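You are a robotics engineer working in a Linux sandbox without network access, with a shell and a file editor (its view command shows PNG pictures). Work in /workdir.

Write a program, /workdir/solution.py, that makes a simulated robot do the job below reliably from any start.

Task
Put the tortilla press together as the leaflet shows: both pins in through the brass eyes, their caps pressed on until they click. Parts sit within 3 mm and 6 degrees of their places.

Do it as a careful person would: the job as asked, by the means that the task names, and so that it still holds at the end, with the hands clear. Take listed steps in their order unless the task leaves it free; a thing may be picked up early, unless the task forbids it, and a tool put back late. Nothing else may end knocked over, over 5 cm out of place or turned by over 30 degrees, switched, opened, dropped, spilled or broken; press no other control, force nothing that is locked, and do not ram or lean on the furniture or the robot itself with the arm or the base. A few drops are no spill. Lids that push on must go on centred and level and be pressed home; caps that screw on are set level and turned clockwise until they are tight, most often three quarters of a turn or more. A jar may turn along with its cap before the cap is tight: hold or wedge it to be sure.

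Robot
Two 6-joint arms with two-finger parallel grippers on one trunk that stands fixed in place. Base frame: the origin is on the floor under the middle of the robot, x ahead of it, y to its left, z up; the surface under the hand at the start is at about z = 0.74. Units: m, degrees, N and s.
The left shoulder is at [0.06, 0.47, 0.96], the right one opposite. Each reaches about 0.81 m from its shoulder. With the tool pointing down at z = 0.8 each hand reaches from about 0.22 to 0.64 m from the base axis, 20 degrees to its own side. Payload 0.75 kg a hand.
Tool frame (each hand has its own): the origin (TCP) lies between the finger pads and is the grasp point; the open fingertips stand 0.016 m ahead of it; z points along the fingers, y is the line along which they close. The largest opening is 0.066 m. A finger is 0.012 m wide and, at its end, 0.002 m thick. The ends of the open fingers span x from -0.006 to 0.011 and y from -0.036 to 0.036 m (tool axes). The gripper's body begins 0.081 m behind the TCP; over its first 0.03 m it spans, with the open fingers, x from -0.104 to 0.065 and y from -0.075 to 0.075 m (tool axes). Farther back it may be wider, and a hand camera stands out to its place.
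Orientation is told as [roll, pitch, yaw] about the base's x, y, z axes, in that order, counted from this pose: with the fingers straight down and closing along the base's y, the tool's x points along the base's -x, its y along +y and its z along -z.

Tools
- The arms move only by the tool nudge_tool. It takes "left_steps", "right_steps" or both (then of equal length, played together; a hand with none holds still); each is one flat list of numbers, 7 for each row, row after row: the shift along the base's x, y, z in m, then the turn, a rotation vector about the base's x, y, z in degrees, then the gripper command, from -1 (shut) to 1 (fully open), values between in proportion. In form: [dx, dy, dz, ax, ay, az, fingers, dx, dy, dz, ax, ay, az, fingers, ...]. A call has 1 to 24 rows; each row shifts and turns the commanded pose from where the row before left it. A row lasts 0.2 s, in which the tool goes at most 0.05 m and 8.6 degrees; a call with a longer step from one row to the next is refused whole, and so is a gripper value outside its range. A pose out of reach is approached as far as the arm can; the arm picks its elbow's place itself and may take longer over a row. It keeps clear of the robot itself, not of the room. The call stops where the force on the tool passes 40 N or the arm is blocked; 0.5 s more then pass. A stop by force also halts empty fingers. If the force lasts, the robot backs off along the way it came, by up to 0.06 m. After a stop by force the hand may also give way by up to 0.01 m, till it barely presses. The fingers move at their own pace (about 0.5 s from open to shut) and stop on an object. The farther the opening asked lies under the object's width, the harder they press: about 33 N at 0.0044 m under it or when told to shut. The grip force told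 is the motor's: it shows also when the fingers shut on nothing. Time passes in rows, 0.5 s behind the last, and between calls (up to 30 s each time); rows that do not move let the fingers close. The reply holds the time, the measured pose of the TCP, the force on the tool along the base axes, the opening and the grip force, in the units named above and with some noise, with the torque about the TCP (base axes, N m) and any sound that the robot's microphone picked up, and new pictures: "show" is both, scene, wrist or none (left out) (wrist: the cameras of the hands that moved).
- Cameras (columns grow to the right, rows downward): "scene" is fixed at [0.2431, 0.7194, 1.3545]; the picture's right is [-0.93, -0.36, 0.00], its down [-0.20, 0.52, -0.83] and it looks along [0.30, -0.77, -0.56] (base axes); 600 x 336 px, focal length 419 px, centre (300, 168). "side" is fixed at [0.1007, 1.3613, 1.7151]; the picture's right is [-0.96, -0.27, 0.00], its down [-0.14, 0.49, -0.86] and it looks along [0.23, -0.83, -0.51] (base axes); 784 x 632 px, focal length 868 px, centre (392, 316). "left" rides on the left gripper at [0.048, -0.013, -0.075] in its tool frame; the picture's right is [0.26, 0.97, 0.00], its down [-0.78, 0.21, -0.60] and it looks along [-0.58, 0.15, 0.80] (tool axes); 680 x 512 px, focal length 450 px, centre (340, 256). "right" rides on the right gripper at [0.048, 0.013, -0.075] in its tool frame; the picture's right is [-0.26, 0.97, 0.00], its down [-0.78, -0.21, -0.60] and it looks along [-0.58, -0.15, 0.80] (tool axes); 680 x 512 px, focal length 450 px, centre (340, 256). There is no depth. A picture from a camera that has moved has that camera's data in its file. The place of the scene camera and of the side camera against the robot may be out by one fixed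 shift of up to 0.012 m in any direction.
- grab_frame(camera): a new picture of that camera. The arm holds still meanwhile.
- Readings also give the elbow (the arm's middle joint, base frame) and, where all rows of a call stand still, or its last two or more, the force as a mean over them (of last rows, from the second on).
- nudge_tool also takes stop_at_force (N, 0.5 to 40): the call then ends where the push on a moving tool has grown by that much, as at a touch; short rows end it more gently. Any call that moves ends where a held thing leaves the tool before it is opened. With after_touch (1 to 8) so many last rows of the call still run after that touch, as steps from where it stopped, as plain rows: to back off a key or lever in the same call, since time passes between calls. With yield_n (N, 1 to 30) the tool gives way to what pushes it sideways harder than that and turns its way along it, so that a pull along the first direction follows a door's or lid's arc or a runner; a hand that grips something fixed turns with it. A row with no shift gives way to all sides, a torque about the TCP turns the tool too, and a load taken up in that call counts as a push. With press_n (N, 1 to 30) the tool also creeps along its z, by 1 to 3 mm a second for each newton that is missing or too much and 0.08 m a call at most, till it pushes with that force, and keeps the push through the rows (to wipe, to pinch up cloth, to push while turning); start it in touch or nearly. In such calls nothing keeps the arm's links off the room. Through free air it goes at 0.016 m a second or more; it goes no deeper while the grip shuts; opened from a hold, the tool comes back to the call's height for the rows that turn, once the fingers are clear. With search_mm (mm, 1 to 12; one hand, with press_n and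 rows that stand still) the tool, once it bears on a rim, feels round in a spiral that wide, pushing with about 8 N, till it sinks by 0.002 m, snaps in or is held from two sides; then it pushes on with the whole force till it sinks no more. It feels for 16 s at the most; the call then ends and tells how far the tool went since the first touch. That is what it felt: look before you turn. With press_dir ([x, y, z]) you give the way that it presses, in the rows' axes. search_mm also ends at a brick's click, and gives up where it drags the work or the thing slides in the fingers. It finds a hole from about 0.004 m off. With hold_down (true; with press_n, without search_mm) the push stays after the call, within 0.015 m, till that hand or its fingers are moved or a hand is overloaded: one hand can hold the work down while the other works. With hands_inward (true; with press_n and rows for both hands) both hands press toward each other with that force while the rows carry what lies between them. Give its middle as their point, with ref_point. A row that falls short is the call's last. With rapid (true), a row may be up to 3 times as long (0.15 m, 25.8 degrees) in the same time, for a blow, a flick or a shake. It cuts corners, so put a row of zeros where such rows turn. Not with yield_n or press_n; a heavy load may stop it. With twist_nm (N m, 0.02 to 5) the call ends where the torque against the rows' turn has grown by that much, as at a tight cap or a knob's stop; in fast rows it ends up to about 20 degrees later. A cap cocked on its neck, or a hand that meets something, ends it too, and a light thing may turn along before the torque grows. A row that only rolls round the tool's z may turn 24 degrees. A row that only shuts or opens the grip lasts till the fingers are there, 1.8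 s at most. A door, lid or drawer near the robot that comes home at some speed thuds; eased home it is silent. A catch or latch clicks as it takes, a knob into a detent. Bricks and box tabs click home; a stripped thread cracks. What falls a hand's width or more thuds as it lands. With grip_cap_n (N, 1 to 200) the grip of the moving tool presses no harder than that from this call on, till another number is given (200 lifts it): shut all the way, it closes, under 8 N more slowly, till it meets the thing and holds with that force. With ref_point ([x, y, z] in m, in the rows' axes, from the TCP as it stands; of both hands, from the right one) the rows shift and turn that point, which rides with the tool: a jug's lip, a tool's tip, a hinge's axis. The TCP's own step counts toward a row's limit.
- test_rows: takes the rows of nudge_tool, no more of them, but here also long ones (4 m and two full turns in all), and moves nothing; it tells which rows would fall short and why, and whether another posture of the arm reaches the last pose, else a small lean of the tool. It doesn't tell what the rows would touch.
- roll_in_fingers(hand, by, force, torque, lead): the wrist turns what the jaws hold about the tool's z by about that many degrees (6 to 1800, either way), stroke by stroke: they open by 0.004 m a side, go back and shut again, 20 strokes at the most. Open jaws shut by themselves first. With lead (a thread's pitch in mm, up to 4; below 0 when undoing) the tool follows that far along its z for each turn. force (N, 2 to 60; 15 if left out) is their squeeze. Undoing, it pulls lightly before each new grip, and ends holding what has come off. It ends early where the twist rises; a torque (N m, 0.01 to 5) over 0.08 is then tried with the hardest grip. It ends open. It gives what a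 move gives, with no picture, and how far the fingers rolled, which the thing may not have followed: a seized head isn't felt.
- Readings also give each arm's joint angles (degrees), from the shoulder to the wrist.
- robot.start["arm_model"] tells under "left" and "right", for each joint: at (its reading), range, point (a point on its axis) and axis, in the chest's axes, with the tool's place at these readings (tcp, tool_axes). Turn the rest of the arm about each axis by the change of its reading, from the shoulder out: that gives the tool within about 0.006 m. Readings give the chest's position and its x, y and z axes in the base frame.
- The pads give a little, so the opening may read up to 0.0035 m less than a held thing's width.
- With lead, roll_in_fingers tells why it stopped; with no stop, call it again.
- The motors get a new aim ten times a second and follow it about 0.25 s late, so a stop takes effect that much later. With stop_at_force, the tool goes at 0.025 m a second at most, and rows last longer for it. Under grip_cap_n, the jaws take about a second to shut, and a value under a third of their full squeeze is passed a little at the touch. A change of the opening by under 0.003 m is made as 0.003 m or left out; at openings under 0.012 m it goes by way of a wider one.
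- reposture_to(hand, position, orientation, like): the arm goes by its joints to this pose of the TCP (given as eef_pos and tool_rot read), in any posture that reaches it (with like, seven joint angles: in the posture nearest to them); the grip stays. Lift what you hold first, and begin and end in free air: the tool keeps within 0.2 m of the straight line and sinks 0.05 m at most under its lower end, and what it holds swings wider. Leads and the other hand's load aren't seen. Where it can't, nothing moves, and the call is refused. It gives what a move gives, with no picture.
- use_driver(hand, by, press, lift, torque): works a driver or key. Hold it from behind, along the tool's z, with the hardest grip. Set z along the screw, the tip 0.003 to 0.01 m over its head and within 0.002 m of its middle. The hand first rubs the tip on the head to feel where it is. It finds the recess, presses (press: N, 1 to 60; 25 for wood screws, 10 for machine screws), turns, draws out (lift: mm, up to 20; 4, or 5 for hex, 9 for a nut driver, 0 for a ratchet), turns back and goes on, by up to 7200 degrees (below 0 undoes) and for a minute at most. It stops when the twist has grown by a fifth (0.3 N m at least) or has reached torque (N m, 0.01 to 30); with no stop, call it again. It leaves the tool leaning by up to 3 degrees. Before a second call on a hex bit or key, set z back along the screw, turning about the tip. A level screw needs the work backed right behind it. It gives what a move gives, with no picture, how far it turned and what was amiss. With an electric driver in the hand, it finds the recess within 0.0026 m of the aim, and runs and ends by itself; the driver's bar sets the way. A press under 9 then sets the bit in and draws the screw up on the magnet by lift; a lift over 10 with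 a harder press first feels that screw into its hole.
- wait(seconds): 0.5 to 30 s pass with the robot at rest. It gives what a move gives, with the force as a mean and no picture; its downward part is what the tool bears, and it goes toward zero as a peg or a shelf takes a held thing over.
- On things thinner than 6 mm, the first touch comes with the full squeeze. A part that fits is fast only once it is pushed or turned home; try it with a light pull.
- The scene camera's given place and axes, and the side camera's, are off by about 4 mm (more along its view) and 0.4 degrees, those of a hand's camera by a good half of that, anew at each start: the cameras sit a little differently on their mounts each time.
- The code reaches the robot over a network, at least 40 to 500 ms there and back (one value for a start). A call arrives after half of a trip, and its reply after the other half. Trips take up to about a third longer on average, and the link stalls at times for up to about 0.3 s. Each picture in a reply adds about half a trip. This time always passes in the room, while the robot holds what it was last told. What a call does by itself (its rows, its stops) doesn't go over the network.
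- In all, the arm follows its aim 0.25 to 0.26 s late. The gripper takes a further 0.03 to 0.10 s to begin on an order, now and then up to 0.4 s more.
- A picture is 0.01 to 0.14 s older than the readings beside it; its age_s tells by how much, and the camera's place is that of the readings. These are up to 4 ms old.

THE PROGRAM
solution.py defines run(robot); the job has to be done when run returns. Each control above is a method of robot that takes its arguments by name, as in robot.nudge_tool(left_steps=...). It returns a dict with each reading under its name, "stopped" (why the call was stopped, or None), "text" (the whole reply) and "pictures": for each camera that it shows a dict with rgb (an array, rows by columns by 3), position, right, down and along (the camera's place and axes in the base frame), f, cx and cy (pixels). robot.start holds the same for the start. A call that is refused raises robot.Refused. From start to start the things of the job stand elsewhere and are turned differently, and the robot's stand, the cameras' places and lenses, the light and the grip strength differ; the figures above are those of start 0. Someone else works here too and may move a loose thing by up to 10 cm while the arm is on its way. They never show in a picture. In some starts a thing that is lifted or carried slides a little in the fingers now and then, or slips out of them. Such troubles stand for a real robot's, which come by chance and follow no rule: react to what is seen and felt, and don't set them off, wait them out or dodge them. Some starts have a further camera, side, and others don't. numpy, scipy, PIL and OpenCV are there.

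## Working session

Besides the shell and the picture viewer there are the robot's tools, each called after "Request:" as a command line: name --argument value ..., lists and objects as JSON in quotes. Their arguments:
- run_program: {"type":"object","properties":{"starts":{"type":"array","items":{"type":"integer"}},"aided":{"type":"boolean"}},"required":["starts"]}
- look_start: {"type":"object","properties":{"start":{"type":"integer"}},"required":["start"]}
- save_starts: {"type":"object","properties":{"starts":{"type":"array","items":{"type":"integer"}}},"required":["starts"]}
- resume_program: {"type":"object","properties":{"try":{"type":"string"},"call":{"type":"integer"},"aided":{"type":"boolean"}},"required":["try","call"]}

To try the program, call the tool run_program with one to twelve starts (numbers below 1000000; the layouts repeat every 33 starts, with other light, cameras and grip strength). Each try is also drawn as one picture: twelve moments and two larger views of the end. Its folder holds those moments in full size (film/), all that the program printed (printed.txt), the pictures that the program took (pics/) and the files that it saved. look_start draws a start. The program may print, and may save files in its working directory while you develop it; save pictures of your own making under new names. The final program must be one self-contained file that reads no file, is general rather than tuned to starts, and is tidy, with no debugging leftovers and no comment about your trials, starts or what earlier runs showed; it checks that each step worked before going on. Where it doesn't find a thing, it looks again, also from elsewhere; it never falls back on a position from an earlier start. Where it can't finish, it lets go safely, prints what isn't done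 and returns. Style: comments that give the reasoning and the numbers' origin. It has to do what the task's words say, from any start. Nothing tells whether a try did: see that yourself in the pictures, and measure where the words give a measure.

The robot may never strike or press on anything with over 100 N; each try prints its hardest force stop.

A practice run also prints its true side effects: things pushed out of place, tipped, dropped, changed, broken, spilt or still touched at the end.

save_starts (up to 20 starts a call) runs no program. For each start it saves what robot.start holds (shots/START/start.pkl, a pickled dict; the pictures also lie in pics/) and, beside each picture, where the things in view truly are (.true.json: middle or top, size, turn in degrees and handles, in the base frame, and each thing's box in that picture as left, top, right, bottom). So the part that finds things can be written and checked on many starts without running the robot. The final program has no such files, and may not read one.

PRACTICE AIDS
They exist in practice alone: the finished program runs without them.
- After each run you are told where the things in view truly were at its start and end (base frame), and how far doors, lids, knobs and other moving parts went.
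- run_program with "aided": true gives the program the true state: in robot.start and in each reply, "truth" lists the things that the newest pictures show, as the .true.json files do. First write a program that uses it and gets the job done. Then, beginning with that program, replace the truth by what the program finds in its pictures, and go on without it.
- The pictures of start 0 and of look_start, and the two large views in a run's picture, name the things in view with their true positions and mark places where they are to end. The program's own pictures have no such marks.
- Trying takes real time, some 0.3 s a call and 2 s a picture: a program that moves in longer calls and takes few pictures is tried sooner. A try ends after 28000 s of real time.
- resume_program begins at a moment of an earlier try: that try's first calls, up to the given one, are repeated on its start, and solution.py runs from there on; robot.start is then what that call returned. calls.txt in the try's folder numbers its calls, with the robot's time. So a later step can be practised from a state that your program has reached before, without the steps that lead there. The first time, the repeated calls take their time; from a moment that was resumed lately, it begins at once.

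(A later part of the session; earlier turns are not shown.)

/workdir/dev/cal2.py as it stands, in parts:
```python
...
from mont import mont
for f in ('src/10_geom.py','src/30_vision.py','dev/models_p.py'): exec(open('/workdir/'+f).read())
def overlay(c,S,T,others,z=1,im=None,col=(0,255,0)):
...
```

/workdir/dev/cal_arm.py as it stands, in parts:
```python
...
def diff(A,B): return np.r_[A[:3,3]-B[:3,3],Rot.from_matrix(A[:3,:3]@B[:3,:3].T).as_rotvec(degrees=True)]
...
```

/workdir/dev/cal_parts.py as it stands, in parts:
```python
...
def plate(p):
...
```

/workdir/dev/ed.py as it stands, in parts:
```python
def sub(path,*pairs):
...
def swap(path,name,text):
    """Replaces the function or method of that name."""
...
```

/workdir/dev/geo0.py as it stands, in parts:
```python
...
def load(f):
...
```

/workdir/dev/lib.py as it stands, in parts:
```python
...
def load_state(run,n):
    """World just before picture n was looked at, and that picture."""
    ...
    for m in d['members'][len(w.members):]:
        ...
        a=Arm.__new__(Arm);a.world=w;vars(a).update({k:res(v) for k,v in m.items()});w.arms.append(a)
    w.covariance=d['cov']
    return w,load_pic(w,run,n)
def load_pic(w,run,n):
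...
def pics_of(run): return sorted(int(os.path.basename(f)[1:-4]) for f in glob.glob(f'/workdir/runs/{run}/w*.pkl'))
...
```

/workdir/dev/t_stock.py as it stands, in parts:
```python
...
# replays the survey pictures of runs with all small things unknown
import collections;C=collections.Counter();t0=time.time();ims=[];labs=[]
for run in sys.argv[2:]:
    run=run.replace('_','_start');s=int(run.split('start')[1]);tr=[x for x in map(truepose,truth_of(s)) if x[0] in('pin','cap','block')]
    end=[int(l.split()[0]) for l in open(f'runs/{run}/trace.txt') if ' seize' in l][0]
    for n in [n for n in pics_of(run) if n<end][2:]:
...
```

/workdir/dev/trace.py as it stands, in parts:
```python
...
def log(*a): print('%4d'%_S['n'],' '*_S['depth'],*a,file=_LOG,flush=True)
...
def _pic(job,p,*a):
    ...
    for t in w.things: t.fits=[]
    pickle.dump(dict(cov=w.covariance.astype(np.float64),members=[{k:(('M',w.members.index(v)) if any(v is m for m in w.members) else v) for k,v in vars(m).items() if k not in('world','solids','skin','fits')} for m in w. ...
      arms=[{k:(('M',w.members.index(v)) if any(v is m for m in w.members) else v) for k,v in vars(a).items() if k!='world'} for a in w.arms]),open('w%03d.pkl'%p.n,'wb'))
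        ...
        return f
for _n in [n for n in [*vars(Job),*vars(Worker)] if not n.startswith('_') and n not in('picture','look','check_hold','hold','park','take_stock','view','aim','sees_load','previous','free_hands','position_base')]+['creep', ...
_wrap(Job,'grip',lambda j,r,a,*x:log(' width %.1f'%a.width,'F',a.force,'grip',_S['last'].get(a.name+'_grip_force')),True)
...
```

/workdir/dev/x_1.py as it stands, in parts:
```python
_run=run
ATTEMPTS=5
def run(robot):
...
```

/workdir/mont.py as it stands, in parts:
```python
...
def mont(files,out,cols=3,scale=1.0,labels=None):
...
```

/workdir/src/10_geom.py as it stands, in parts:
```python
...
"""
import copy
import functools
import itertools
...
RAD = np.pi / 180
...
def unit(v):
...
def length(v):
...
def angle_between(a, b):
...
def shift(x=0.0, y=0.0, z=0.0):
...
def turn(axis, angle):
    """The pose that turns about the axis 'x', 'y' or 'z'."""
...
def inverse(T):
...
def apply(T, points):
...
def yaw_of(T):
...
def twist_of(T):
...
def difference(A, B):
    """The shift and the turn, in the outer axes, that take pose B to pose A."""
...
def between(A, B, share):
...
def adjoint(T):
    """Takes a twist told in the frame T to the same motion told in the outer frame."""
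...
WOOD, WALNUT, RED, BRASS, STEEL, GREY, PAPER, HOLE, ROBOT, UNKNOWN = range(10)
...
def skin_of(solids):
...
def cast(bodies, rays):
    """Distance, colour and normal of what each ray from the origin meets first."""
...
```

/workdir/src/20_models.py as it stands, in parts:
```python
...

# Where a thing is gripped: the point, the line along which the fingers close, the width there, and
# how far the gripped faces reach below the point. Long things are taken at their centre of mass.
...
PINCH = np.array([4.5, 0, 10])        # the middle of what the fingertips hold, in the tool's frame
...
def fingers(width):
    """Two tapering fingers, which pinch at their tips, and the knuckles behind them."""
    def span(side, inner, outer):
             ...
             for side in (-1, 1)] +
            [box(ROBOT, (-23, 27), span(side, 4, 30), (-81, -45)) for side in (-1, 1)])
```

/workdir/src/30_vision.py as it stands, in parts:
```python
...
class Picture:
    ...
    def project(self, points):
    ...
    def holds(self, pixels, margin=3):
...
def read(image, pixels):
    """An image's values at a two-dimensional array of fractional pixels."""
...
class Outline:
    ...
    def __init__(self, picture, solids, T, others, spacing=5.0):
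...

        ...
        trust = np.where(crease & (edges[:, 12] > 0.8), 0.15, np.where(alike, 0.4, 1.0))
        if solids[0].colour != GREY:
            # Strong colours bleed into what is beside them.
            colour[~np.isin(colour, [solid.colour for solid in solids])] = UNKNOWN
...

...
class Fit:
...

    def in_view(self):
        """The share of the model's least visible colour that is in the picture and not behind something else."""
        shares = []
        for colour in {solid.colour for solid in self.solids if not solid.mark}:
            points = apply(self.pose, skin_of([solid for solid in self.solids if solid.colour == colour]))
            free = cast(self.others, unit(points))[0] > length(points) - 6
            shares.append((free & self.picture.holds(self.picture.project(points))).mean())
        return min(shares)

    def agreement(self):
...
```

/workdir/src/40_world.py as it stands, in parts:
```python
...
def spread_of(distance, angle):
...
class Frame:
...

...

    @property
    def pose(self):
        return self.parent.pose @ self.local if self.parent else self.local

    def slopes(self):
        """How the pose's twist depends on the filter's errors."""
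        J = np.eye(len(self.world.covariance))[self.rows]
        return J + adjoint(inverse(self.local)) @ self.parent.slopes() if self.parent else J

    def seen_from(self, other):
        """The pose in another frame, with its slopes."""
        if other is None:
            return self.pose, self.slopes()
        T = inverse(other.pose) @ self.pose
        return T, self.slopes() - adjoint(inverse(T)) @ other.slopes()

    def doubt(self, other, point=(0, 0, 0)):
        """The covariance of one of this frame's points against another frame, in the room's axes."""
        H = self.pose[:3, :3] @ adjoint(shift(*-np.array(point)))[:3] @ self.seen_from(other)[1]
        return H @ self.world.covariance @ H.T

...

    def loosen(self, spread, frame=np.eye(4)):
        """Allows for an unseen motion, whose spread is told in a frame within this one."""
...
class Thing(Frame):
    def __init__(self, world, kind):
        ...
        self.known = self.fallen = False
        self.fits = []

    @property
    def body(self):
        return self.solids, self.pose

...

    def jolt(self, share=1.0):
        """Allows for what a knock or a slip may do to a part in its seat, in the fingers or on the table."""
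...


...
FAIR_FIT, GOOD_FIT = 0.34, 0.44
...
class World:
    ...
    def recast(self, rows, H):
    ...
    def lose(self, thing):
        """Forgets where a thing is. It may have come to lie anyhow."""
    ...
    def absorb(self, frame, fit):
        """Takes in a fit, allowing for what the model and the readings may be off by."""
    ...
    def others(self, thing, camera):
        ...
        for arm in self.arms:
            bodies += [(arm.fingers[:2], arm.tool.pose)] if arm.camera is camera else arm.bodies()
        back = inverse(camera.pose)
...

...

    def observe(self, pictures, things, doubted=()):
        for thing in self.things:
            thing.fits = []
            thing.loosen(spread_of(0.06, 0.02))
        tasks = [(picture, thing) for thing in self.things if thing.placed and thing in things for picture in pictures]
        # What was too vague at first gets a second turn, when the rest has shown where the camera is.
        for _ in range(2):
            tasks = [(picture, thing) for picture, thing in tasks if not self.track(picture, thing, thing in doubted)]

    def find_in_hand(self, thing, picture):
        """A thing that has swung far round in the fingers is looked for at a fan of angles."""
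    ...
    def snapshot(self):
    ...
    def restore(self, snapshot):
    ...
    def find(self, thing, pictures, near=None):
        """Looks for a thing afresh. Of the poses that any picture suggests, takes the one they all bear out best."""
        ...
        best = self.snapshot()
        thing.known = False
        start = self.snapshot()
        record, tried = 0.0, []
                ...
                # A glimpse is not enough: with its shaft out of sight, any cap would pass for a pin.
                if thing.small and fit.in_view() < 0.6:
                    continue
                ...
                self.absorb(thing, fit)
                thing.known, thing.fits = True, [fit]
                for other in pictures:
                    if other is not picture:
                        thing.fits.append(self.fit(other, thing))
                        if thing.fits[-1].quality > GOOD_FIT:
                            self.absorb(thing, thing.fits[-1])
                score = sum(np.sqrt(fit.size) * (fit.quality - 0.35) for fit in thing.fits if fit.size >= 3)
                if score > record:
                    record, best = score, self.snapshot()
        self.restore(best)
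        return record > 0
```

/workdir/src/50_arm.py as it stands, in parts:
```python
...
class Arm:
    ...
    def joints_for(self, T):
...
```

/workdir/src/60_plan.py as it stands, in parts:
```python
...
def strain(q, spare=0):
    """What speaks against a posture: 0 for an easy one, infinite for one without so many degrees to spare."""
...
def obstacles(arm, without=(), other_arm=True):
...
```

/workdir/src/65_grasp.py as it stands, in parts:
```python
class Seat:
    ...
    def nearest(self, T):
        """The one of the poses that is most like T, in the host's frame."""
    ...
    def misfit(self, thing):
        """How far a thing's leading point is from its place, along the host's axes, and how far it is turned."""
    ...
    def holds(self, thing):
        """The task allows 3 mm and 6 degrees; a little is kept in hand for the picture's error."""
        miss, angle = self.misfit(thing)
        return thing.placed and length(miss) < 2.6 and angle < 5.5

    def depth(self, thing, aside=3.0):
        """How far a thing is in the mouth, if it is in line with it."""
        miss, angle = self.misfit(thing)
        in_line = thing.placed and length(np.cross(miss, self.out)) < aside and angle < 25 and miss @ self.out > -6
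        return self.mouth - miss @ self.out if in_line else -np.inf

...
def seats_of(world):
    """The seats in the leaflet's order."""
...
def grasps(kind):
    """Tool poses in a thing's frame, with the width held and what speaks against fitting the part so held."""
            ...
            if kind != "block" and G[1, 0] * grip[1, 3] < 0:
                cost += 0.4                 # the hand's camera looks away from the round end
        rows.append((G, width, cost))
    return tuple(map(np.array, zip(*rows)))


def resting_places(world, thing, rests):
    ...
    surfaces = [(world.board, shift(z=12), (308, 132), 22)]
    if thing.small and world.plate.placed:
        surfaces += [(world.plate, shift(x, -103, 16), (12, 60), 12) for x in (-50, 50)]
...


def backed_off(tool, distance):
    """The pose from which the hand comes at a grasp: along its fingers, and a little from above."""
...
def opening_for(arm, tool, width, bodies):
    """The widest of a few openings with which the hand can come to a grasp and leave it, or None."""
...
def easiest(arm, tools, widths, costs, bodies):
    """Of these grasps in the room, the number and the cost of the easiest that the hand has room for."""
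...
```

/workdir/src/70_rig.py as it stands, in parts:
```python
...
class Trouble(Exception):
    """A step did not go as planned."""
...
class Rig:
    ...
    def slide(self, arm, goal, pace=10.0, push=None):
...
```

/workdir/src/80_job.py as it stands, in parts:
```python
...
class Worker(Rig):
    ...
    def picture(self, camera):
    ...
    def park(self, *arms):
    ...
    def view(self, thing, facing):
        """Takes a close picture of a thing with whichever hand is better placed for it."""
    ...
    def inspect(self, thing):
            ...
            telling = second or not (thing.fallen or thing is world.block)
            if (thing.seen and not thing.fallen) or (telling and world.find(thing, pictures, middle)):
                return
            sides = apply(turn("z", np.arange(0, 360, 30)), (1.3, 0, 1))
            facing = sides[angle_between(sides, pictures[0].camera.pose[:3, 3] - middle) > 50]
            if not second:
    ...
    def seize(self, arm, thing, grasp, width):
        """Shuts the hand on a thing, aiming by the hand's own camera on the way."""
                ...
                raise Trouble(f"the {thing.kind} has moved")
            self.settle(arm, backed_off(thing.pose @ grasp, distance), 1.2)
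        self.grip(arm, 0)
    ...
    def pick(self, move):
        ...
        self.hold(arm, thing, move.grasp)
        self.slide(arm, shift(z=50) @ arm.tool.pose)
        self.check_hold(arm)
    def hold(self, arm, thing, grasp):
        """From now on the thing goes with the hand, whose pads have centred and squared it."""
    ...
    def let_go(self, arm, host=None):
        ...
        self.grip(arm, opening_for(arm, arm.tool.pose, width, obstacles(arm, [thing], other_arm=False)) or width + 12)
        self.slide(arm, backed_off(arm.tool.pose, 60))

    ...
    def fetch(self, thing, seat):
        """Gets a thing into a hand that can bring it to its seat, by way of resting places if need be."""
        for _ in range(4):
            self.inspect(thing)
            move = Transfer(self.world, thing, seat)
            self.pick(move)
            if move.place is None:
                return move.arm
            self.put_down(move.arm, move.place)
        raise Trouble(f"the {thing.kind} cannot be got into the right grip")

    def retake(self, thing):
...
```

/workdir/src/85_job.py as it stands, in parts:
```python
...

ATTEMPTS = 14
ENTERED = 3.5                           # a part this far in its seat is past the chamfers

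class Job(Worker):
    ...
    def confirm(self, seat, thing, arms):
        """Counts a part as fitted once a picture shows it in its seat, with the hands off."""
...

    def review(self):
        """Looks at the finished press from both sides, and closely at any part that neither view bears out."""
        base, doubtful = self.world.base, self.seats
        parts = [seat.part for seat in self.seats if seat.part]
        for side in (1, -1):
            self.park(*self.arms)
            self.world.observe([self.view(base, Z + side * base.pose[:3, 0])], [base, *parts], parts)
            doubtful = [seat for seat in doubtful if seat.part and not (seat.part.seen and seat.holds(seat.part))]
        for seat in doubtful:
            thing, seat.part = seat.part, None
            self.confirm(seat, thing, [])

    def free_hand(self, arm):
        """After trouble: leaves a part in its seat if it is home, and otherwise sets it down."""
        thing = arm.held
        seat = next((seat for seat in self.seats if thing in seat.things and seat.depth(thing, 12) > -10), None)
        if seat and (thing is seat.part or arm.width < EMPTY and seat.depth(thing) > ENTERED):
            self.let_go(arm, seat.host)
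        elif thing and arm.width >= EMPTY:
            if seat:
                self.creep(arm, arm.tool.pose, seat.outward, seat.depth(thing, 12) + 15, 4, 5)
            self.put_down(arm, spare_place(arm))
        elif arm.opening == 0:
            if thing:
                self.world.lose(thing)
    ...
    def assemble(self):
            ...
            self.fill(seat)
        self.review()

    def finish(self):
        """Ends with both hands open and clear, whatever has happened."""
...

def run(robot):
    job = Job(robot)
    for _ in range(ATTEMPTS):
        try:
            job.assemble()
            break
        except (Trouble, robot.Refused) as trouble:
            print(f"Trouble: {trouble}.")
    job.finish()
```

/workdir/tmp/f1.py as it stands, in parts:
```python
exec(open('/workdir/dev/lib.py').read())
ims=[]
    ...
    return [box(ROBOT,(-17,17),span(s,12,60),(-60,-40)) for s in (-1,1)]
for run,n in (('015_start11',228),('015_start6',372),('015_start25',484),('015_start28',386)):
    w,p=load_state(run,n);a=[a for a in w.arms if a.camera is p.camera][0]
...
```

View /workdir/tmp/m1.png

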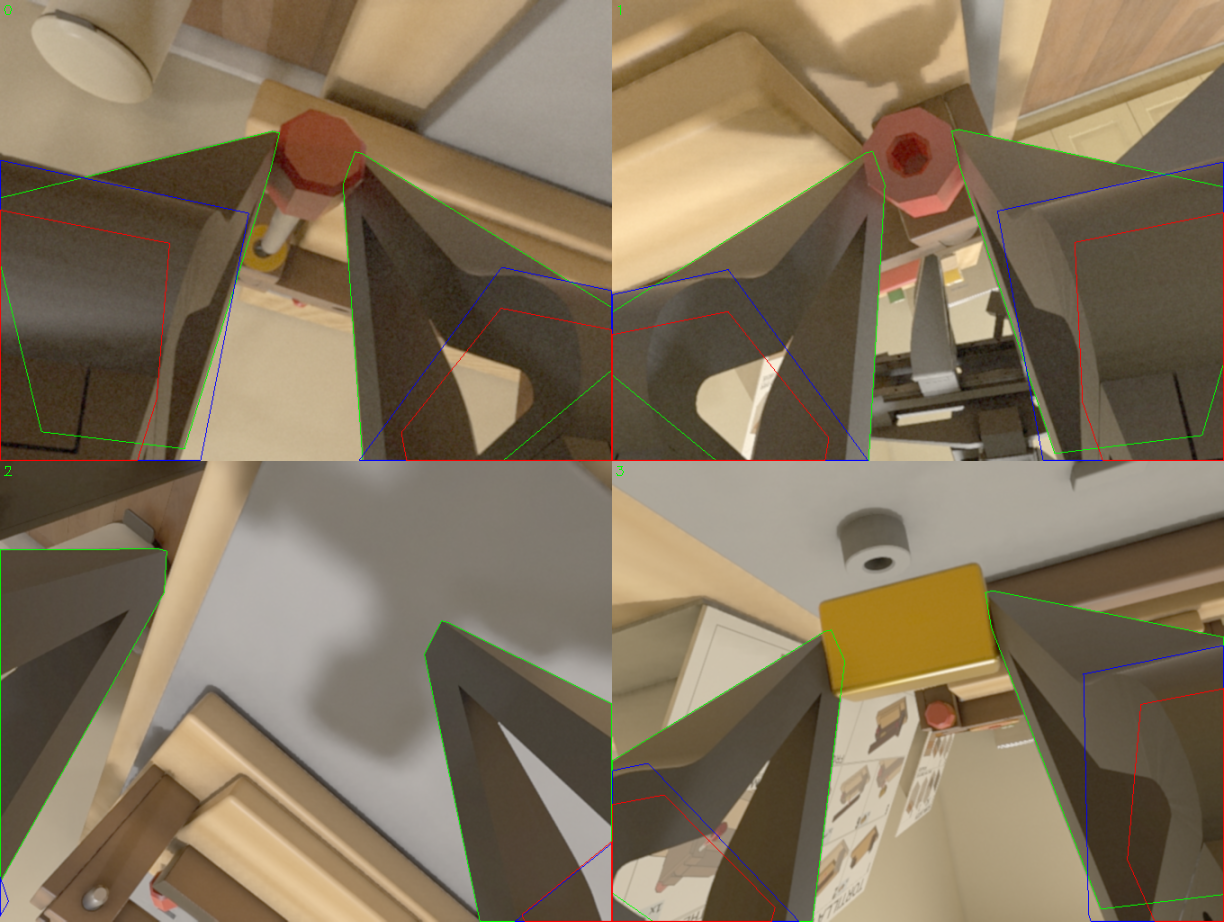

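```bash
cd /workdir && python3 - <<'E'
import sys;sys.path.insert(0,'dev')
from ed import *
sub('src/20_models.py','''span(side, 4, 30), (-81, -45))''','''span(side, 5, 30), (-81, -45))''',
'''# Where a thing is gripped''','''# These have nearly the same outline when turned end for end; only their holes tell.
REVERSED = {"lever": shift(y=237.1) @ turn("z", 180), "cap": turn("z", 180)}

# Where a thing is gripped''')
sub('src/30_vision.py','''        if solids[0].colour != GREY:
            # Strong''','''        if solids[0].colour == BRASS:
            # Seen at a low angle, brass mirrors what lies beyond it, and its far edge hardly shows.
            trust *= np.clip(np.maximum((unit(sight) * n1).sum(1), (unit(sight) * n2).sum(1)) / 0.55, 0.5, 1) ** 2
        if solids[0].colour != GREY:
            # Strong''',
'''    def in_view(self):
        """The share of the model's least visible colour that is in the picture and not behind something else."""
        shares = []
        for colour in {solid.colour for solid in self.solids if not solid.mark}:
            points = apply(self.pose, skin_of([solid for solid in self.solids if solid.colour == colour]))
            free = cast(self.others, unit(points))[0] > length(points) - 6
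            shares.append((free & self.picture.holds(self.picture.project(points))).mean())
        return min(shares)
''','''    def open_to_view(self, points):
        return (cast(self.others, unit(points))[0] > length(points) - 6) & self.picture.holds(self.picture.project(points))

    def share_in_view(self):
        """How much of the model's least visible colour is in the picture and not behind something else."""
        return min(self.open_to_view(apply(self.pose, skin_of([s for s in self.solids if s.colour == colour]))).mean()
                   for colour in {solid.colour for solid in self.solids if not solid.mark})

    def holes(self, T):
        """How far the picture speaks for (above 0) or against holes where the model at pose T has them."""
        total = 0.0
        for solid in self.solids:
            if solid.colour == HOLE:
                rings = apply(T, solid.centre + np.multiply.outer((0.5, 1.6), solid.b - solid.centre))
                facing = -unit(apply(T, solid.centre)) @ T[:3, :3] @ solid.normals[-1]
                if facing * self.picture.f / rings[0, 0, 2] > 0.7 and self.open_to_view(np.vstack(rings)).mean() > 0.8:
                    inside, around = np.median(read(self.picture.logs, self.picture.project(rings)).mean(2), 1)
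                    total += np.clip(around - inside - 0.17, -0.17, 0.3)
                    _D.append((around - inside, facing, facing * self.picture.f / rings[0, 0, 2]))
        return total
''')
sub('src/40_world.py','[(arm.fingers[:2], arm.tool.pose)] if','[(arm.fingers, arm.tool.pose)] if','fit.in_view()','fit.share_in_view()')
E
cat > tmp/h1.py <<'E'
exec(open('/workdir/dev/lib.py').read())
R={};_D=[]
for run in sys.argv[2:]:
  run=run.replace('_','_start')
  for n in pics_of(run)[2:]:
    w,p=load_state(run,n)
    if p.camera.name in('scene','side'): continue
    ths=[t for t in w.things if t.kind in REVERSED and t.placed and not isinstance(t.parent,Thing) and p.holds(p.project(apply(inverse(p.camera.pose)@t.pose,t.middle))) and apply(inverse(p.camera.pose)@t.pose,t.middle)[2]>0]
    if not ths: continue
    w.observe([p],w.things[:3]+ths)
    for t in ths:
        if t.seen:
            f=t.fits[0]
            for k,T in enumerate((f.pose,f.pose@REVERSED[t.kind])):
                _D.clear();f.holes(T)
                for d in _D: R.setdefault(t.kind,[]).append((k,*d,int(run[9:]),n))
pickle.dump(R,open(sys.argv[1],'wb'))
E
OMP_NUM_THREADS=1 python3 tmp/h1.py tmp/h1a.pkl 015_6 015_2 015_23 015_13 & OMP_NUM_THREADS=1 python3 tmp/h1.py tmp/h1b.pkl 015_11 015_25 015_19 015_28; wait; python3 - <<'E'
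import pickle,numpy as np
np.set_printoptions(suppress=True,linewidth=200,precision=2)
A=[pickle.load(open(f'/workdir/tmp/h1{f}.pkl','rb')) for f in 'ab']
for k in ('cap','lever'):
    a=np.array(A[0][k]+A[1][k]);b=[-2,-.2,-.1,-.05,0,.05,.1,.15,.2,.3,.4,.6,1,3];print(k,b)
    for j in (0,1): print(j,np.histogram(a[a[:,0]==j,1],b)[0])
    print(a[(a[:,1]>.07)&(a[:,1]<.3)][:14])
E
```

```text
cap [-2, -0.2, -0.1, -0.05, 0, 0.05, 0.1, 0.15, 0.2, 0.3, 0.4, 0.6, 1, 3]
0 [ 0  0  0  0  5  1  0  0  1  1  1 11 34]
1 [ 1  0  2 72 26  7  2  1  2  0  0  6 18]
[[  1.     0.21   0.19   0.92   6.   264.  ]
 [  1.     0.11   0.19   0.92   6.   266.  ]
 [  0.     0.3    0.25   1.02  13.    27.  ]
 [  1.     0.07   0.94   4.85  13.   264.  ]
 [  1.     0.08   0.94   4.87  13.   272.  ]
 [  1.     0.1    0.93   0.83  11.   302.  ]
 [  0.     0.08   0.55   1.78  11.   317.  ]
 [  1.     0.07   0.93   0.82  11.   352.  ]
 [  1.     0.15   0.27   1.19  25.    45.  ]
 [  1.     0.19   0.33   1.72  25.    49.  ]
 [  1.     0.22   0.33   1.71  25.    51.  ]
 [  1.     0.08   0.59   1.92  28.   235.  ]]
lever [-2, -0.2, -0.1, -0.05, 0, 0.05, 0.1, 0.15, 0.2, 0.3, 0.4, 0.6, 1, 3]
0 [ 3  1  0  0 10  0  2  3  1  8  6 10 26]
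1 [ 0  7  0 23 11  1  0  0  0  0  0  0  0]
[[  0.     0.1    0.58   1.48   6.   829.  ]
 [  0.     0.16   0.95   0.95  11.   405.  ]
 [  0.     0.16   0.95   0.96  11.   534.  ]
 [  0.     0.19   0.41   0.84  11.   569.  ]
 [  0.     0.29   0.44   1.01  11.   657.  ]
 [  0.     0.12   0.42   0.96  11.   732.  ]]
```

```bash
cd /workdir && python3 - <<'E'
import sys;sys.path.insert(0,'dev')
from ed import *
sub('src/30_vision.py','''                    total += np.clip(around - inside - 0.17, -0.17, 0.3)
                    _D.append((around - inside, facing, facing * self.picture.f / rings[0, 0, 2]))
''','''                    # A plain face is even to within 0.1; a hole is darker by 0.3 or more.
                    total += np.clip(around - inside - 0.17, -0.17, 0.3)
''')
swap('src/40_world.py','track','''
    def track(self, thing, pictures, choosy=True):
        """Fits a thing in each picture in turn, and returns those in which it was too vague for that."""
        vague = []
        for picture in pictures:
            fit = self.fit(picture, thing)
            # A short piece of outline matches something anywhere, given enough leeway.
            if choosy and fit.size < 6 + 2.5 * fit.leeway:
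                vague.append(picture)
                continue
            thing.fits = thing.fits + [fit]
            if fit.quality > FAIR_FIT:
                self.absorb(thing, fit)
                thing.tell_ends(fit)
        return vague

    def pursue(self, thing, pictures, doubted):
        """Tracks a thing where it is expected or, if all the pictures together like that much better, a little way off."""
        start, fresh = self.snapshot(), not thing.fits
        vague = self.track(thing, pictures)
        shown, size = [fit.picture for fit in thing.fits], sum(fit.size for fit in thing.fits)
        if fresh and (size > 15 if doubted else size > 80 and thing.loose) and thing.match < 0.65:
            best, record = self.snapshot(), max(thing.match + 0.12, GOOD_FIT)
            for first in range(len(shown)):
                self.restore(start)
                thing.jolt()
                self.track(thing, shown[first:] + shown[:first], choosy=False)
                if thing.match > record and sum(fit.size for fit in thing.fits) > 0.6 * size:
                    best, record = self.snapshot(), thing.match
            self.restore(best)
        return vague
''')
swap('src/40_world.py','observe','''
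    def observe(self, pictures, things, doubted=()):
        for thing in self.things:
            thing.fits = []
            thing.loosen(spread_of(0.06, 0.02))
        tasks = {thing: pictures for thing in self.things if thing.placed and thing in things}
        # What was too vague at first gets a second turn, when the rest has shown where the camera is.
        for _ in range(2):
            tasks = {thing: self.pursue(thing, left, thing in doubted) for thing, left in tasks.items()}
''')
sub('src/40_world.py','''        self.fits = []

    @property
    def body''','''        self.fits = []
        self.sense = 0.0                    # the evidence that it is thought to lie the right way round

    @property
    def body''','''    def jolt(self, share=1.0):''','''    @property
    def match(self):
        """The latest fits' quality, as a mean that a single bad one spoils."""
        weights = np.sqrt([fit.size + 1e-6 for fit in self.fits])
        return np.exp(np.log([max(fit.quality, 0.1) for fit in self.fits]) @ weights / weights.sum())

    @property
    def ambiguous(self):
        return self.kind in REVERSED and self.sense < 0.1

    def tell_ends(self, fit):
        """Turns the estimate end for end once the holes speak for that."""
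        if self.kind in REVERSED and not isinstance(self.parent, Thing):
            self.sense += fit.holes(fit.pose) - fit.holes(fit.pose @ REVERSED[self.kind])
            if self.sense < 0:
                self.local = self.local @ REVERSED[self.kind]
                self.world.recast(self.rows, adjoint(REVERSED[self.kind]) @ np.eye(len(self.world.covariance))[self.rows])
            self.sense = min(abs(self.sense), 0.5)

    def jolt(self, share=1.0):''',
'''        thing.known = False
        start = self.snapshot()''','''        thing.known, thing.sense = False, 0.0
        start = self.snapshot()''',
'''                thing.known, thing.fits = True, [fit]
                for other in pictures:
                    if other is not picture:
                        thing.fits.append(self.fit(other, thing))
                        if thing.fits[-1].quality > GOOD_FIT:
                            self.absorb(thing, thing.fits[-1])
''','''                thing.tell_ends(fit)
                thing.known, thing.fits = True, [fit]
                self.track(thing, [other for other in pictures if other is not picture], choosy=False)
''','''        self.restore(best)
        return record > 0''','''        self.restore(best)
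        for twin in self.things:
            if record > 0 and twin.kind == thing.kind and twin is not thing and twin.known and twin.loose \\
                    and length((twin.pose - thing.pose)[:3, 3]) < 19:
                self.lose(twin)
        return record > 0''')
sub('src/65_grasp.py','''        miss, angle = self.misfit(thing)
        return thing.placed and length(miss) < 2.6 and angle < 5.5''','''        miss, angle = self.misfit(thing)
        if thing.fits:
            # A picture tells distance only to about 2 per cent.
            camera = max(thing.fits, key=lambda fit: fit.size * fit.quality).picture.camera
            sight = (apply(thing.pose, self.lead) - camera.pose[:3, 3]) @ self.host.pose[:3, :3]
            miss -= sight * np.clip(miss @ sight / (sight @ sight), -0.02, 0.02)
        return thing.placed and length(miss) < 2.6 and angle < 5.5''',
'if thing.small and world.plate.placed:','if thing.small and world.plate.parent is world.base:',
'''                cost += 0.4                 # the hand's camera looks away from the round end
''','''                cost += 0.4                 # the hand's camera looks away from the round end
            if width == 40:
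                cost += 1.0                 # held by its ends, the block can slip along the watching hand's line of sight
''')
sub('src/80_job.py','''            if (thing.seen and not thing.fallen) or (telling and world.find(thing, pictures, middle)):
                return
            sides = apply(turn("z", np.arange(0, 360, 30)), (1.3, 0, 1))
''','''            if (thing.seen and thing.parent) or (telling and world.find(thing, pictures, middle)):
                if second or thing.parent or not thing.ambiguous:
                    return
            sides = np.array(facing) if thing.ambiguous and not thing.fallen else apply(turn("z", range(0, 360, 30)), (1.3, 0, 1))
''')
E
grep -n "def inspect" -A22 src/80_job.py
```

```text
83:    def inspect(self, thing):
84-        """Looks at a thing from close by. A loose one is found afresh, as its two ends can now be told apart."""
85-        world, middle = self.world, apply(thing.pose, thing.middle)
86-        across = {"cap": 0.8, "lever": 0.6}.get(thing.kind, 0) * unit(thing.pose[:3, 0] * (1, 1, 0))
87-        pictures, facing = [], [Z + across, Z - across]
88-        for second in (False, True):
89-            pictures.append(self.view(thing, facing))
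90-            world.observe(pictures[-1:], world.things[:3] + [thing] * bool(thing.parent), [thing])
91-            # From one side alone, the block's ways of lying look alike, and a fallen thing's height is unsure.
92-            telling = second or not (thing.fallen or thing is world.block)
93-            if (thing.seen and thing.parent) or (telling and world.find(thing, pictures, middle)):
94-                if second or thing.parent or not thing.ambiguous:
95-                    return
96-            sides = np.array(facing) if thing.ambiguous and not thing.fallen else apply(turn("z", range(0, 360, 30)), (1.3, 0, 1))
97-            facing = sides[angle_between(sides, pictures[0].camera.pose[:3, 3] - middle) > 50]
98-            if not second:
99-                self.keep(pictures[0])
100-        world.lose(thing)
101-        raise Trouble(f"the {thing.kind} is not where it was")
102-
103-    def seize(self, arm, thing, grasp, width):
104-        """Shuts the hand on a thing, aiming by the hand's own camera on the way."""
105-        opening = opening_for(arm, thing.pose @ grasp, width, obstacles(arm, other_arm=False)) or width + 8
```

```bash
cd /workdir && python3 - <<'E'
import sys;sys.path.insert(0,'dev')
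from ed import *
sub('src/80_job.py','''            if (thing.seen and thing.parent) or (telling and world.find(thing, pictures, middle)):
                if second or thing.parent or not thing.ambiguous:
                    return
            sides = np.array(facing) if thing.ambiguous and not thing.fallen else apply(turn("z", range(0, 360, 30)), (1.3, 0, 1))
            facing = sides[angle_between(sides, pictures[0].camera.pose[:3, 3] - middle) > 50]
''','''            if thing.seen or (telling and world.find(thing, pictures, middle) and (second or not thing.ambiguous)):
                return
            sides = apply(turn("z", range(0, 360, 30)), (1.3, 0, 1))
            other = angle_between(sides, pictures[0].camera.pose[:3, 3] - middle) > 50
            facing = sides[other & (abs(sides @ across) >= length(across))]
''','self.slide(arm, shift(z=50) @ arm.tool.pose)','self.slide(arm, [shift(z=50) @ arm.tool.pose, shift(z=20) @ backed_off(arm.tool.pose, 35)])',
'self.slide(arm, backed_off(arm.tool.pose, 60))','''tool = arm.tool.pose
        self.slide(arm, [backed_off(tool, 60), shift(z=45) @ tool, backed_off(tool, 20), tool])''')
swap('src/50_arm.py','line_to','''
    def line_to(self, goals):
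        """Postures along the straight way to a tool pose, or to the first of several that has such a way."""
        for goal in np.reshape(goals, (-1, 4, 4)):
            shares = np.linspace(0, 1, int(length(difference(goal, self.tool.pose)) / 15) + 2)[1:]
            way = self.joints_for(np.array([between(self.tool.pose, goal, share) for share in shares]))
            if np.isfinite(strain(way, -8)).all() and abs(np.diff([self.joints, *way], axis=0)).max() < 40:
                return way
        raise Trouble(f"the {self.name} arm cannot go straight on")
''')
E
cat > tmp/p1.py <<'E'
exec(open('/workdir/dev/lib.py').read())
w,p=load_state('015_start11',592);a=w.arms[1];print(a.joints,a.joints_for(backed_off(a.tool.pose,60)),a.tool.pose[:3,2])
w,p=load_state('015_start23',338);w.observe([p],w.things[:3]);w.find(w.block,[p]);b=w.block;print(b.pose,w.leaflet.pose[:3,3],yaw_of(w.leaflet.pose))
tools,widths,_=grasps('block')
for a in w.arms:
  for lean in (0,12,-12,24,-24,36,-36,48,-48):
    S=shift(*PINCH) @ shift(z=-20 * abs(np.sin(lean * RAD))) @ turn("x", lean) @ shift(*-PINCH)
    T=b.pose@tools@S;ok=(T[:,2,2]<-.3)&(abs((b.pose@tools)[:,2,1])<.25);q=a.joints_for(T);f=ok&np.isfinite(strain(q,1))
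    bodies=obstacles(a,other_arm=False)
    print(a.name,lean,[(int(widths[i]),round(T[i,2,2],2),opening_for(a,T[i],widths[i],bodies)) for i in np.nonzero(f)[0]][:12])
E
python3 tmp/p1.py | sed 's/np.float64//g; s/np.int64//g' | cut -c1-260
```

```text
[  51.73   59.41   31.62   -1.21   84.92 -131.87] [  52.18   63.73   11.54   -1.34  100.65 -133.05] [ 0.12 -0.02 -0.99]
[[  0.01  -0.24   0.97 707.35]
 [  0.     0.97   0.24 -83.08]
 [ -1.    -0.     0.01 750.78]
 [  0.     0.     0.     1.  ]] [847.98  80.64 740.55] -94.41395259129916
left 0 []
left 12 []
left -12 []
left 24 []
left -24 []
left 36 []
left -36 []
left 48 []
left -48 []
right 0 []
right 12 []
right -12 []
right 24 []
right -24 []
right 36 []
right -36 []
right 48 []
right -48 []
```

```bash
cd /workdir && python3 -c "
import json;d=json.load(open('shots/2/pics/000_side.true.json')) if __import__('os').path.exists('shots/2/pics/000_side.true.json') else json.load(open('shots/2/pics/000_scene.true.json'));print(d.keys());print(d['things'][:2]);print({k:v for k,v in d.items() if k!='things'})" | cut -c1-1500; cat > tmp/p2.py <<'E'
exec(open('/workdir/dev/lib.py').read())
for s in (2,13,25,19):
    run=f'015_start{s}';n=pics_of(run)[-1];w,p=load_state(run,n);w.observe([p],w.things,w.things);o=''
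    for seat in seats_of(w):
        t=min(seat.things,key=lambda t:length(seat.misfit(t)[0]));o+=' %s %s'%(seat.name,(apply(inverse(seat.host.pose)@t.pose,t.middle)-apply(seat.nearest(t.pose),t.middle)).round(1))
    print(s,o)
E
python3 tmp/p2.py
```

```text
dict_keys(['time_s', 'things'])
[{'name': 'press base', 'centre': [0.495, -0.09, 0.805], 'size': [0.18, 0.25, 0.107], 'yaw': 15.0, 'tilt': 0, 'foot_top_z': [0.752, 0.859], 'box': [333, 231, 423, 363]}, {'name': 'top plate', 'centre': [0.49, 0.192, 0.772], 'size': [0.17, 0.2, 0.04], 'yaw': -89.0, 'tilt': 0, 'foot_top_z': [0.752, 0.792], 'box': [267, 358, 385, 463]}]
{'time_s': 0.0}
2  top plate [-0.2 -0.3 -0.1] hinge pin [ 1.2 -0.4  0.2] hinge cap [-0.   0.  -0.5] wear block [-0.7  0.9  0.2] lever [-1.1 -0.3 -0.1] lever pin [ 0.8  0.5 -0.4] lever cap [-2.1  0.9  0.6]
13  top plate [-0.2 -0.6 -0.4] hinge pin [ 0.1 -0.5  0.1] hinge cap [-0.2 -1.  -0.6] wear block [0.5 0.4 0.3] lever [ 1.3  0.3 -0.2] lever pin [1.6 0.4 0.7] lever cap [-0.4  0.6  0.2]
25  top plate [ 0.5 -0.3 -0.1] hinge pin [ 0.1 -0.3  0.2] hinge cap [-0.3 -0.1 -0.5] wear block [-0.9  0.9  0.3] lever [ 1.6  0.8 -0.1] lever pin [-0.  -0.3 -0.8] lever cap [-1.1  1.1  0.3]
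19  top plate [ 1.  -0.4 -0.4] hinge pin [-0.3 -0.5  1. ] hinge cap [-1.4 -0.5  1.1] wear block [-0.5  0.5  0.4] lever [-0.8  0.  -0.3] lever pin [ 0.6 -0.1 -0.6] lever cap [-0.3  0.5 -0.1]
```

```bash
cd /workdir && python3 - <<'E'
import sys;sys.path.insert(0,'dev')
from ed import *
swap('src/85_job.py','review','''
    def review(self):
        """Looks at the finished press from both sides, and closely at any part that neither view bears out."""
        base, doubtful = self.world.base, self.seats
        parts = [seat.part for seat in self.seats if seat.part]
        for side in (1, -1):
            self.park(*self.arms)
            self.world.observe([self.view(base, Z + side * base.pose[:3, 0])], [base, *parts], parts)
            doubtful = [seat for seat in doubtful if seat.part and not (seat.part.seen and seat.holds(seat.part))]
        for seat in doubtful:
            thing, seat.part = seat.part, None
            self.confirm(seat, thing, [])

    def straighten(self, seat):
        """Centres a bar that has swung aside on its pin, by shutting the fingers over the press's middle line."""
        thing = seat.part
        wanted = seat.host.pose @ seat.nearest(thing.pose)
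        self.park(*self.arms)
        arm, grasp, width = self.free_grasp(thing, wanted)
        self.seize(arm, thing, inverse(thing.pose) @ wanted @ grasp, width, 0.5)
        thing.local = seat.nearest(thing.pose)
        thing.loosen((1, 0.3, 0.3, 0.2, 0.5, 1.5))
        self.let_go(arm)
''')
sub('src/85_job.py','''        self.review()

''','''        for _ in range(4):
            self.review()
            swung = [seat for seat in self.seats if seat.part and not seat.part.small and seat.swing() > 1.7]
            if not swung:
                return
            self.straighten(swung[0])
        print(f"The {swung[0].name} may sit a little aside.")

''','ATTEMPTS = 14\n','ATTEMPTS = 8                            # for each part\n')
swap('src/85_job.py','run','''
def run(robot):
    job, troubles = Job(robot), collections.Counter()
    while ATTEMPTS not in troubles.values():
        try:
            job.assemble()
            break
        except (Trouble, robot.Refused) as trouble:
            print(f"Trouble: {trouble}.")
            troubles[sum(seat.part is None for seat in job.seats)] += 1
    job.finish()
''')
sub('src/10_geom.py','import copy\n','import collections\nimport copy\n')
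swap('src/80_job.py','retake','''
    def free_grasp(self, thing, T):
        """The free hand that can most easily grip a thing at pose T, with the grasp and the width held."""
        tools, widths, fitting = grasps(thing.kind)
        costs = fitting + (T @ tools)[:, 2, 1] ** 2
        options = [(*easiest(arm, T @ tools, widths, costs, obstacles(arm, other_arm=False)), arm)
                   for arm in self.arms if not arm.held]
        best, _, arm = min(options, key=lambda option: option[1])
        if best is None:
            raise Trouble(f"no hand can get at the {thing.kind}")
        return arm, tools[best], widths[best]

    def retake(self, thing):
        """Takes hold of a pin or cap that is already on its way into its seat."""
        arm, grasp, width = self.free_grasp(thing, thing.pose)
        self.seize(arm, thing, grasp, width)
        self.hold(arm, thing, grasp)
        return arm
''')
sub('src/80_job.py','def seize(self, arm, thing, grasp, width):','def seize(self, arm, thing, grasp, width, tolerance=1.2):','grasp, distance), 1.2)','grasp, distance), tolerance)')
sub('src/65_grasp.py','''    def depth(self, thing''','''    def swing(self):
        """How far the fitted bar's middle is off the press's middle line."""
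        return abs(apply(inverse(self.host.pose) @ self.part.pose, self.part.middle)[0])

    def depth(self, thing''')
sub('dev/x_1.py','ATTEMPTS=5','ATTEMPTS=4')
sub('dev/trace.py',"'position_base')]","'position_base','free_grasp')]")
E
cat > tmp/p2.py <<'E'
exec(open('/workdir/dev/lib.py').read())
for s in (2,13,25,19,11):
    run=f'015_start{s}';n=pics_of(run)[-1];w,p=load_state(run,n)
    for t in w.things: t.sense=0
    w.observe([p],w.things,w.things);o=''
    job=Job.__new__(Job);job.world=w;job.arms=w.arms
    for seat in seats_of(w):
        seat.part=t=min(seat.things,key=lambda t:length(seat.misfit(t)[0]));o+=' %s'%seat.holds(t)
        if not t.small: a,G,wd=job.free_grasp(t,t.pose);o+='(%.1f %s %s)'%(seat.swing(),a.name,(t.pose@G)[:3,2])
    print(s,o)
# joint tracking on the held block and plate
for ns,i in (((398,399),5),((96,97),1)):
    w,p=load_state('015_start28',ns[0]);q=load_pic(w,'015_start28',ns[1]);t=w.things[i];old=t.local;t.jolt(.12)
    w.observe([p,q],[w.base,w.plate,t],[t]);print([f.quality for f in t.fits],twist_of(t.local@inverse(old)))
w,p=load_state('015_start6',278);t=min(w.caps,key=lambda t:abs(t.pose[1,3]+119));w.observe([p],w.things[:3]);print(w.find(t,[p],t.pose[:3,3]),yaw_of(t.pose),t.sense)
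w,p=load_state('015_start13',293);t=w.block;w.observe([p],w.things[:3]);print(w.find(t,[p],t.pose[:3,3]),[f.quality for f in t.fits])
E
OMP_NUM_THREADS=1 python3 tmp/p2.py
```

```text
2  True(0.2 left [ 0.26  0.01 -0.97]) True True True True(1.1 left [ 0.38  0.03 -0.92]) True True
13  True(0.2 right [ 0.15 -0.   -0.99]) True True True True(1.3 right [ 0.27 -0.01 -0.96]) True True
25  True(0.5 right [ 0.26 -0.02 -0.97]) True True True True(1.6 right [ 0.38 -0.04 -0.92]) True True
19  True(1.0 left [ 0.13  0.   -0.99]) True True True True(0.8 left [ 0.25  0.   -0.97]) True True
11  True(0.7 right [ 0.27  0.01 -0.96]) True True True True(1.4 right [ 0.41  0.01 -0.91]) False False
[np.float64(0.6387081642602875), np.float64(0.5425267798636897)] [ 0.32  0.04 -0.72  0.22 -2.    0.2 ]
[np.float64(0.6482572289450306), np.float64(0.44897945940066536)] [-0.02 -0.03 -0.09 -0.09  0.02  0.04]
True 0.652418019269907 0.17
False []
```

```bash
cd /workdir && sed -i "s/    w.covariance=d\['cov'\]/    w.covariance=d['cov']/" dev/lib.py && cat > tmp/p3.py <<'E'
exec(open('/workdir/dev/lib.py').read())
ims=[];labs=[]
for run in ('015_start6','015_start2','015_start11','015_start13','015_start25','015_start19','015_start23','015_start28'):
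  L=open(f'runs/{run}/trace.txt').read().split('\n')
  for i,l in enumerate(L):
    if 'inspect cap' in l:
        n=[int(m.split()[0]) for m in L[i:i+9] if 'seen' in m][0]
        w,p=load_state(run,n);t=min(w.caps,key=lambda t:angle_between(apply(inverse(p.camera.pose)@t.pose,t.middle),(0,-.2,1)));w.observe([p],w.things[:3])
        if w.find(t,[p],t.pose[:3,3]):
            f=t.fits[0];px=p.project(apply(f.pose,t.skin));c=(px.min(0)+px.max(0))/2;z=200/np.ptp(px,axis=0).max()
            ims.append(cv2.warpAffine((255*(p.rgb[:,:,::-1]/255)**.7).astype(np.uint8),np.array([[z,0,115-z*c[0]],[0,z,115-z*c[1]]]),(230,230),flags=cv2.INTER_CUBIC));labs.append('%s:%d %.2f %.2f'%(run[9:],n,f.holes(f.pose),f.holes(f.pose@REVERSED['cap'])))
mont(ims,'tmp/m1.png',6,1,labs)
E
OMP_NUM_THREADS=1 python3 tmp/p3.py
```

```text
(no output)
```

View /workdir/tmp/m1.png

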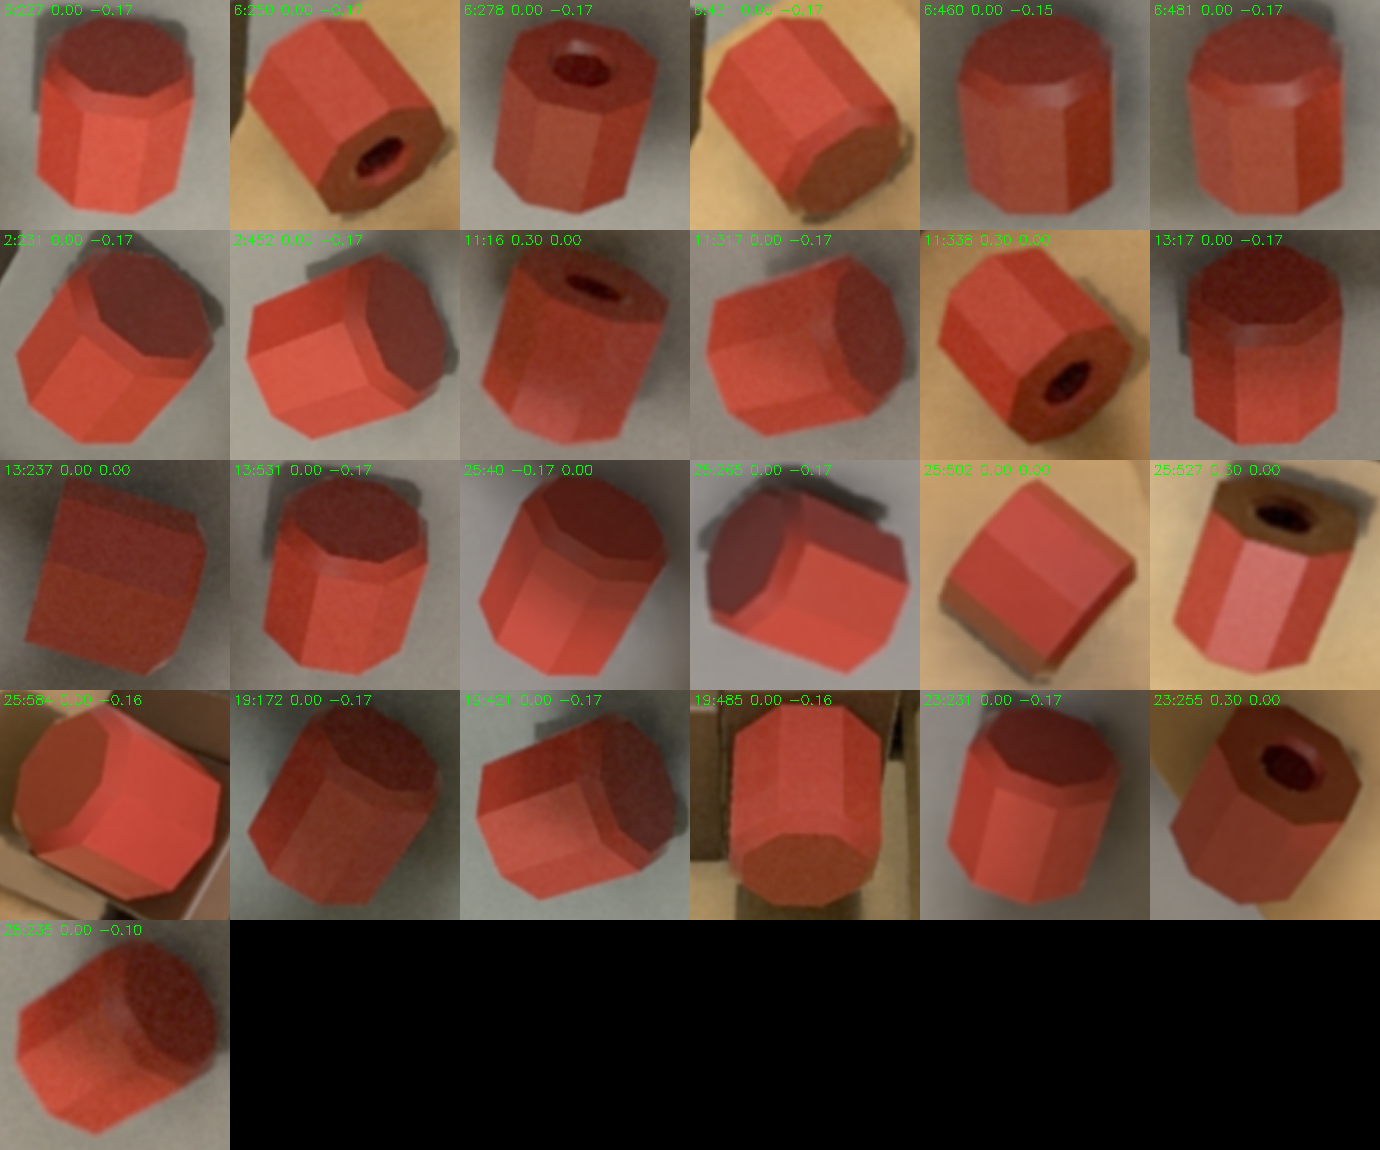

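```bash
cd /workdir && python3 - <<'E'
import sys;sys.path.insert(0,'dev')
from ed import *
swap('src/30_vision.py','holes','''
    def holes(self, T):
        """How far the picture speaks for (above 0) or against holes about where the model at pose T has them."""
        total = 0.0
        for solid in self.solids:
            centre, spokes = apply(T, solid.centre), (solid.b - solid.centre) @ T[:3, :3].T
            facing = -unit(centre) @ T[:3, :3] @ solid.normals[-1]
            if solid.colour == HOLE and facing > max(0.3, 0.7 * centre[2] / self.picture.f) \\
                    and self.open_to_view(centre + 1.2 * spokes).mean() > 0.8:
                spots = centre + np.multiply.outer((0.15, 0.5, 0.85), spokes[::2]).reshape(-1, 1, 3)
                inside, around = (read(self.picture.logs, self.picture.project(spots + k * spokes))[..., 0] for k in (0.35, 1.4))
                # A plain face is even to within 0.1; a hole is darker than nearly all around it by 0.3 or more.
                total += np.clip((np.percentile(around, 20, 1) - inside.mean(1)).max() - 0.2, -0.2, 0.3)
        return total
''')
E
cat >> tmp/p3.py <<'E'
print(labs)
E
sed -i 's/_D.clear();f.holes(T)/h=f.holes(T);_D=[(h+.2,0,0)] if h else []/' tmp/h1.py
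OMP_NUM_THREADS=1 python3 tmp/p3.py & OMP_NUM_THREADS=1 python3 tmp/h1.py tmp/h1a.pkl 015_6 015_2 015_23 015_13 015_11 015_25 015_19 015_28; wait; python3 - <<'E'
import pickle,numpy as np
np.set_printoptions(suppress=True,linewidth=200,precision=2)
A=pickle.load(open(f'/workdir/tmp/h1a.pkl','rb'))
for k in ('cap','lever'):
    a=np.array(A[k]);b=[-1,0.02,.05,.1,.15,.2,.3,.4,.6];print(k,b)
    for j in (0,1): print(j,np.histogram(a[a[:,0]==j,1],b)[0])
    print(a[(a[:,1]>.08)&(a[:,1]<.3)][:14,[0,1,4,5]].round(2).tolist())
a=np.array(A['lever']);print(a[(a[:,0]==0)&(a[:,1]<.2)][:,4:].astype(int).tolist())
E
```

```text
['6:227 0.00 -0.20', '6:250 0.00 0.30', '6:278 0.00 0.28', '6:431 0.00 -0.20', '6:460 0.00 -0.20', '6:481 0.00 -0.20', '2:231 0.00 -0.17', '2:452 0.00 -0.20', '11:16 0.30 0.00', '11:317 0.00 -0.20', '11:338 0.30 0.00', '13:17 0.00 -0.20', '13:237 0.00 0.00', '13:531 0.00 -0.20', '25:40 -0.20 0.00', '25:265 0.00 -0.20', '25:502 0.00 0.00', '25:527 0.30 0.00', '25:584 0.00 -0.20', '19:172 0.00 -0.20', '19:421 0.00 -0.20', '19:485 0.00 -0.20', '23:231 0.00 -0.20', '23:255 0.30 0.00', '28:235 0.00 -0.20']
cap [-1, 0.02, 0.05, 0.1, 0.15, 0.2, 0.3, 0.4, 0.6]
0 [ 6  0  0  0  0  1  0 45]
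1 [89  7  2  1  0  0  0 27]
[[1.0, 0.12, 6.0, 485.0], [0.0, 0.29, 25.0, 517.0]]
lever [-1, 0.02, 0.05, 0.1, 0.15, 0.2, 0.3, 0.4, 0.6]
0 [12  0  2  1  0  1  1 52]
1 [33  0  6  0  0  0  0  0]
[[0.0, 0.22, 6.0, 829.0], [0.0, 0.1, 25.0, 17.0], [0.0, 0.09, 19.0, 175.0], [1.0, 0.08, 28.0, 116.0], [1.0, 0.08, 28.0, 333.0]]
[[25, 17], [25, 62], [19, 175], [19, 177], [19, 182], [28, 8], [28, 10], [28, 40], [28, 42], [28, 114], [28, 116], [28, 331], [28, 333], [28, 363], [28, 365]]
```

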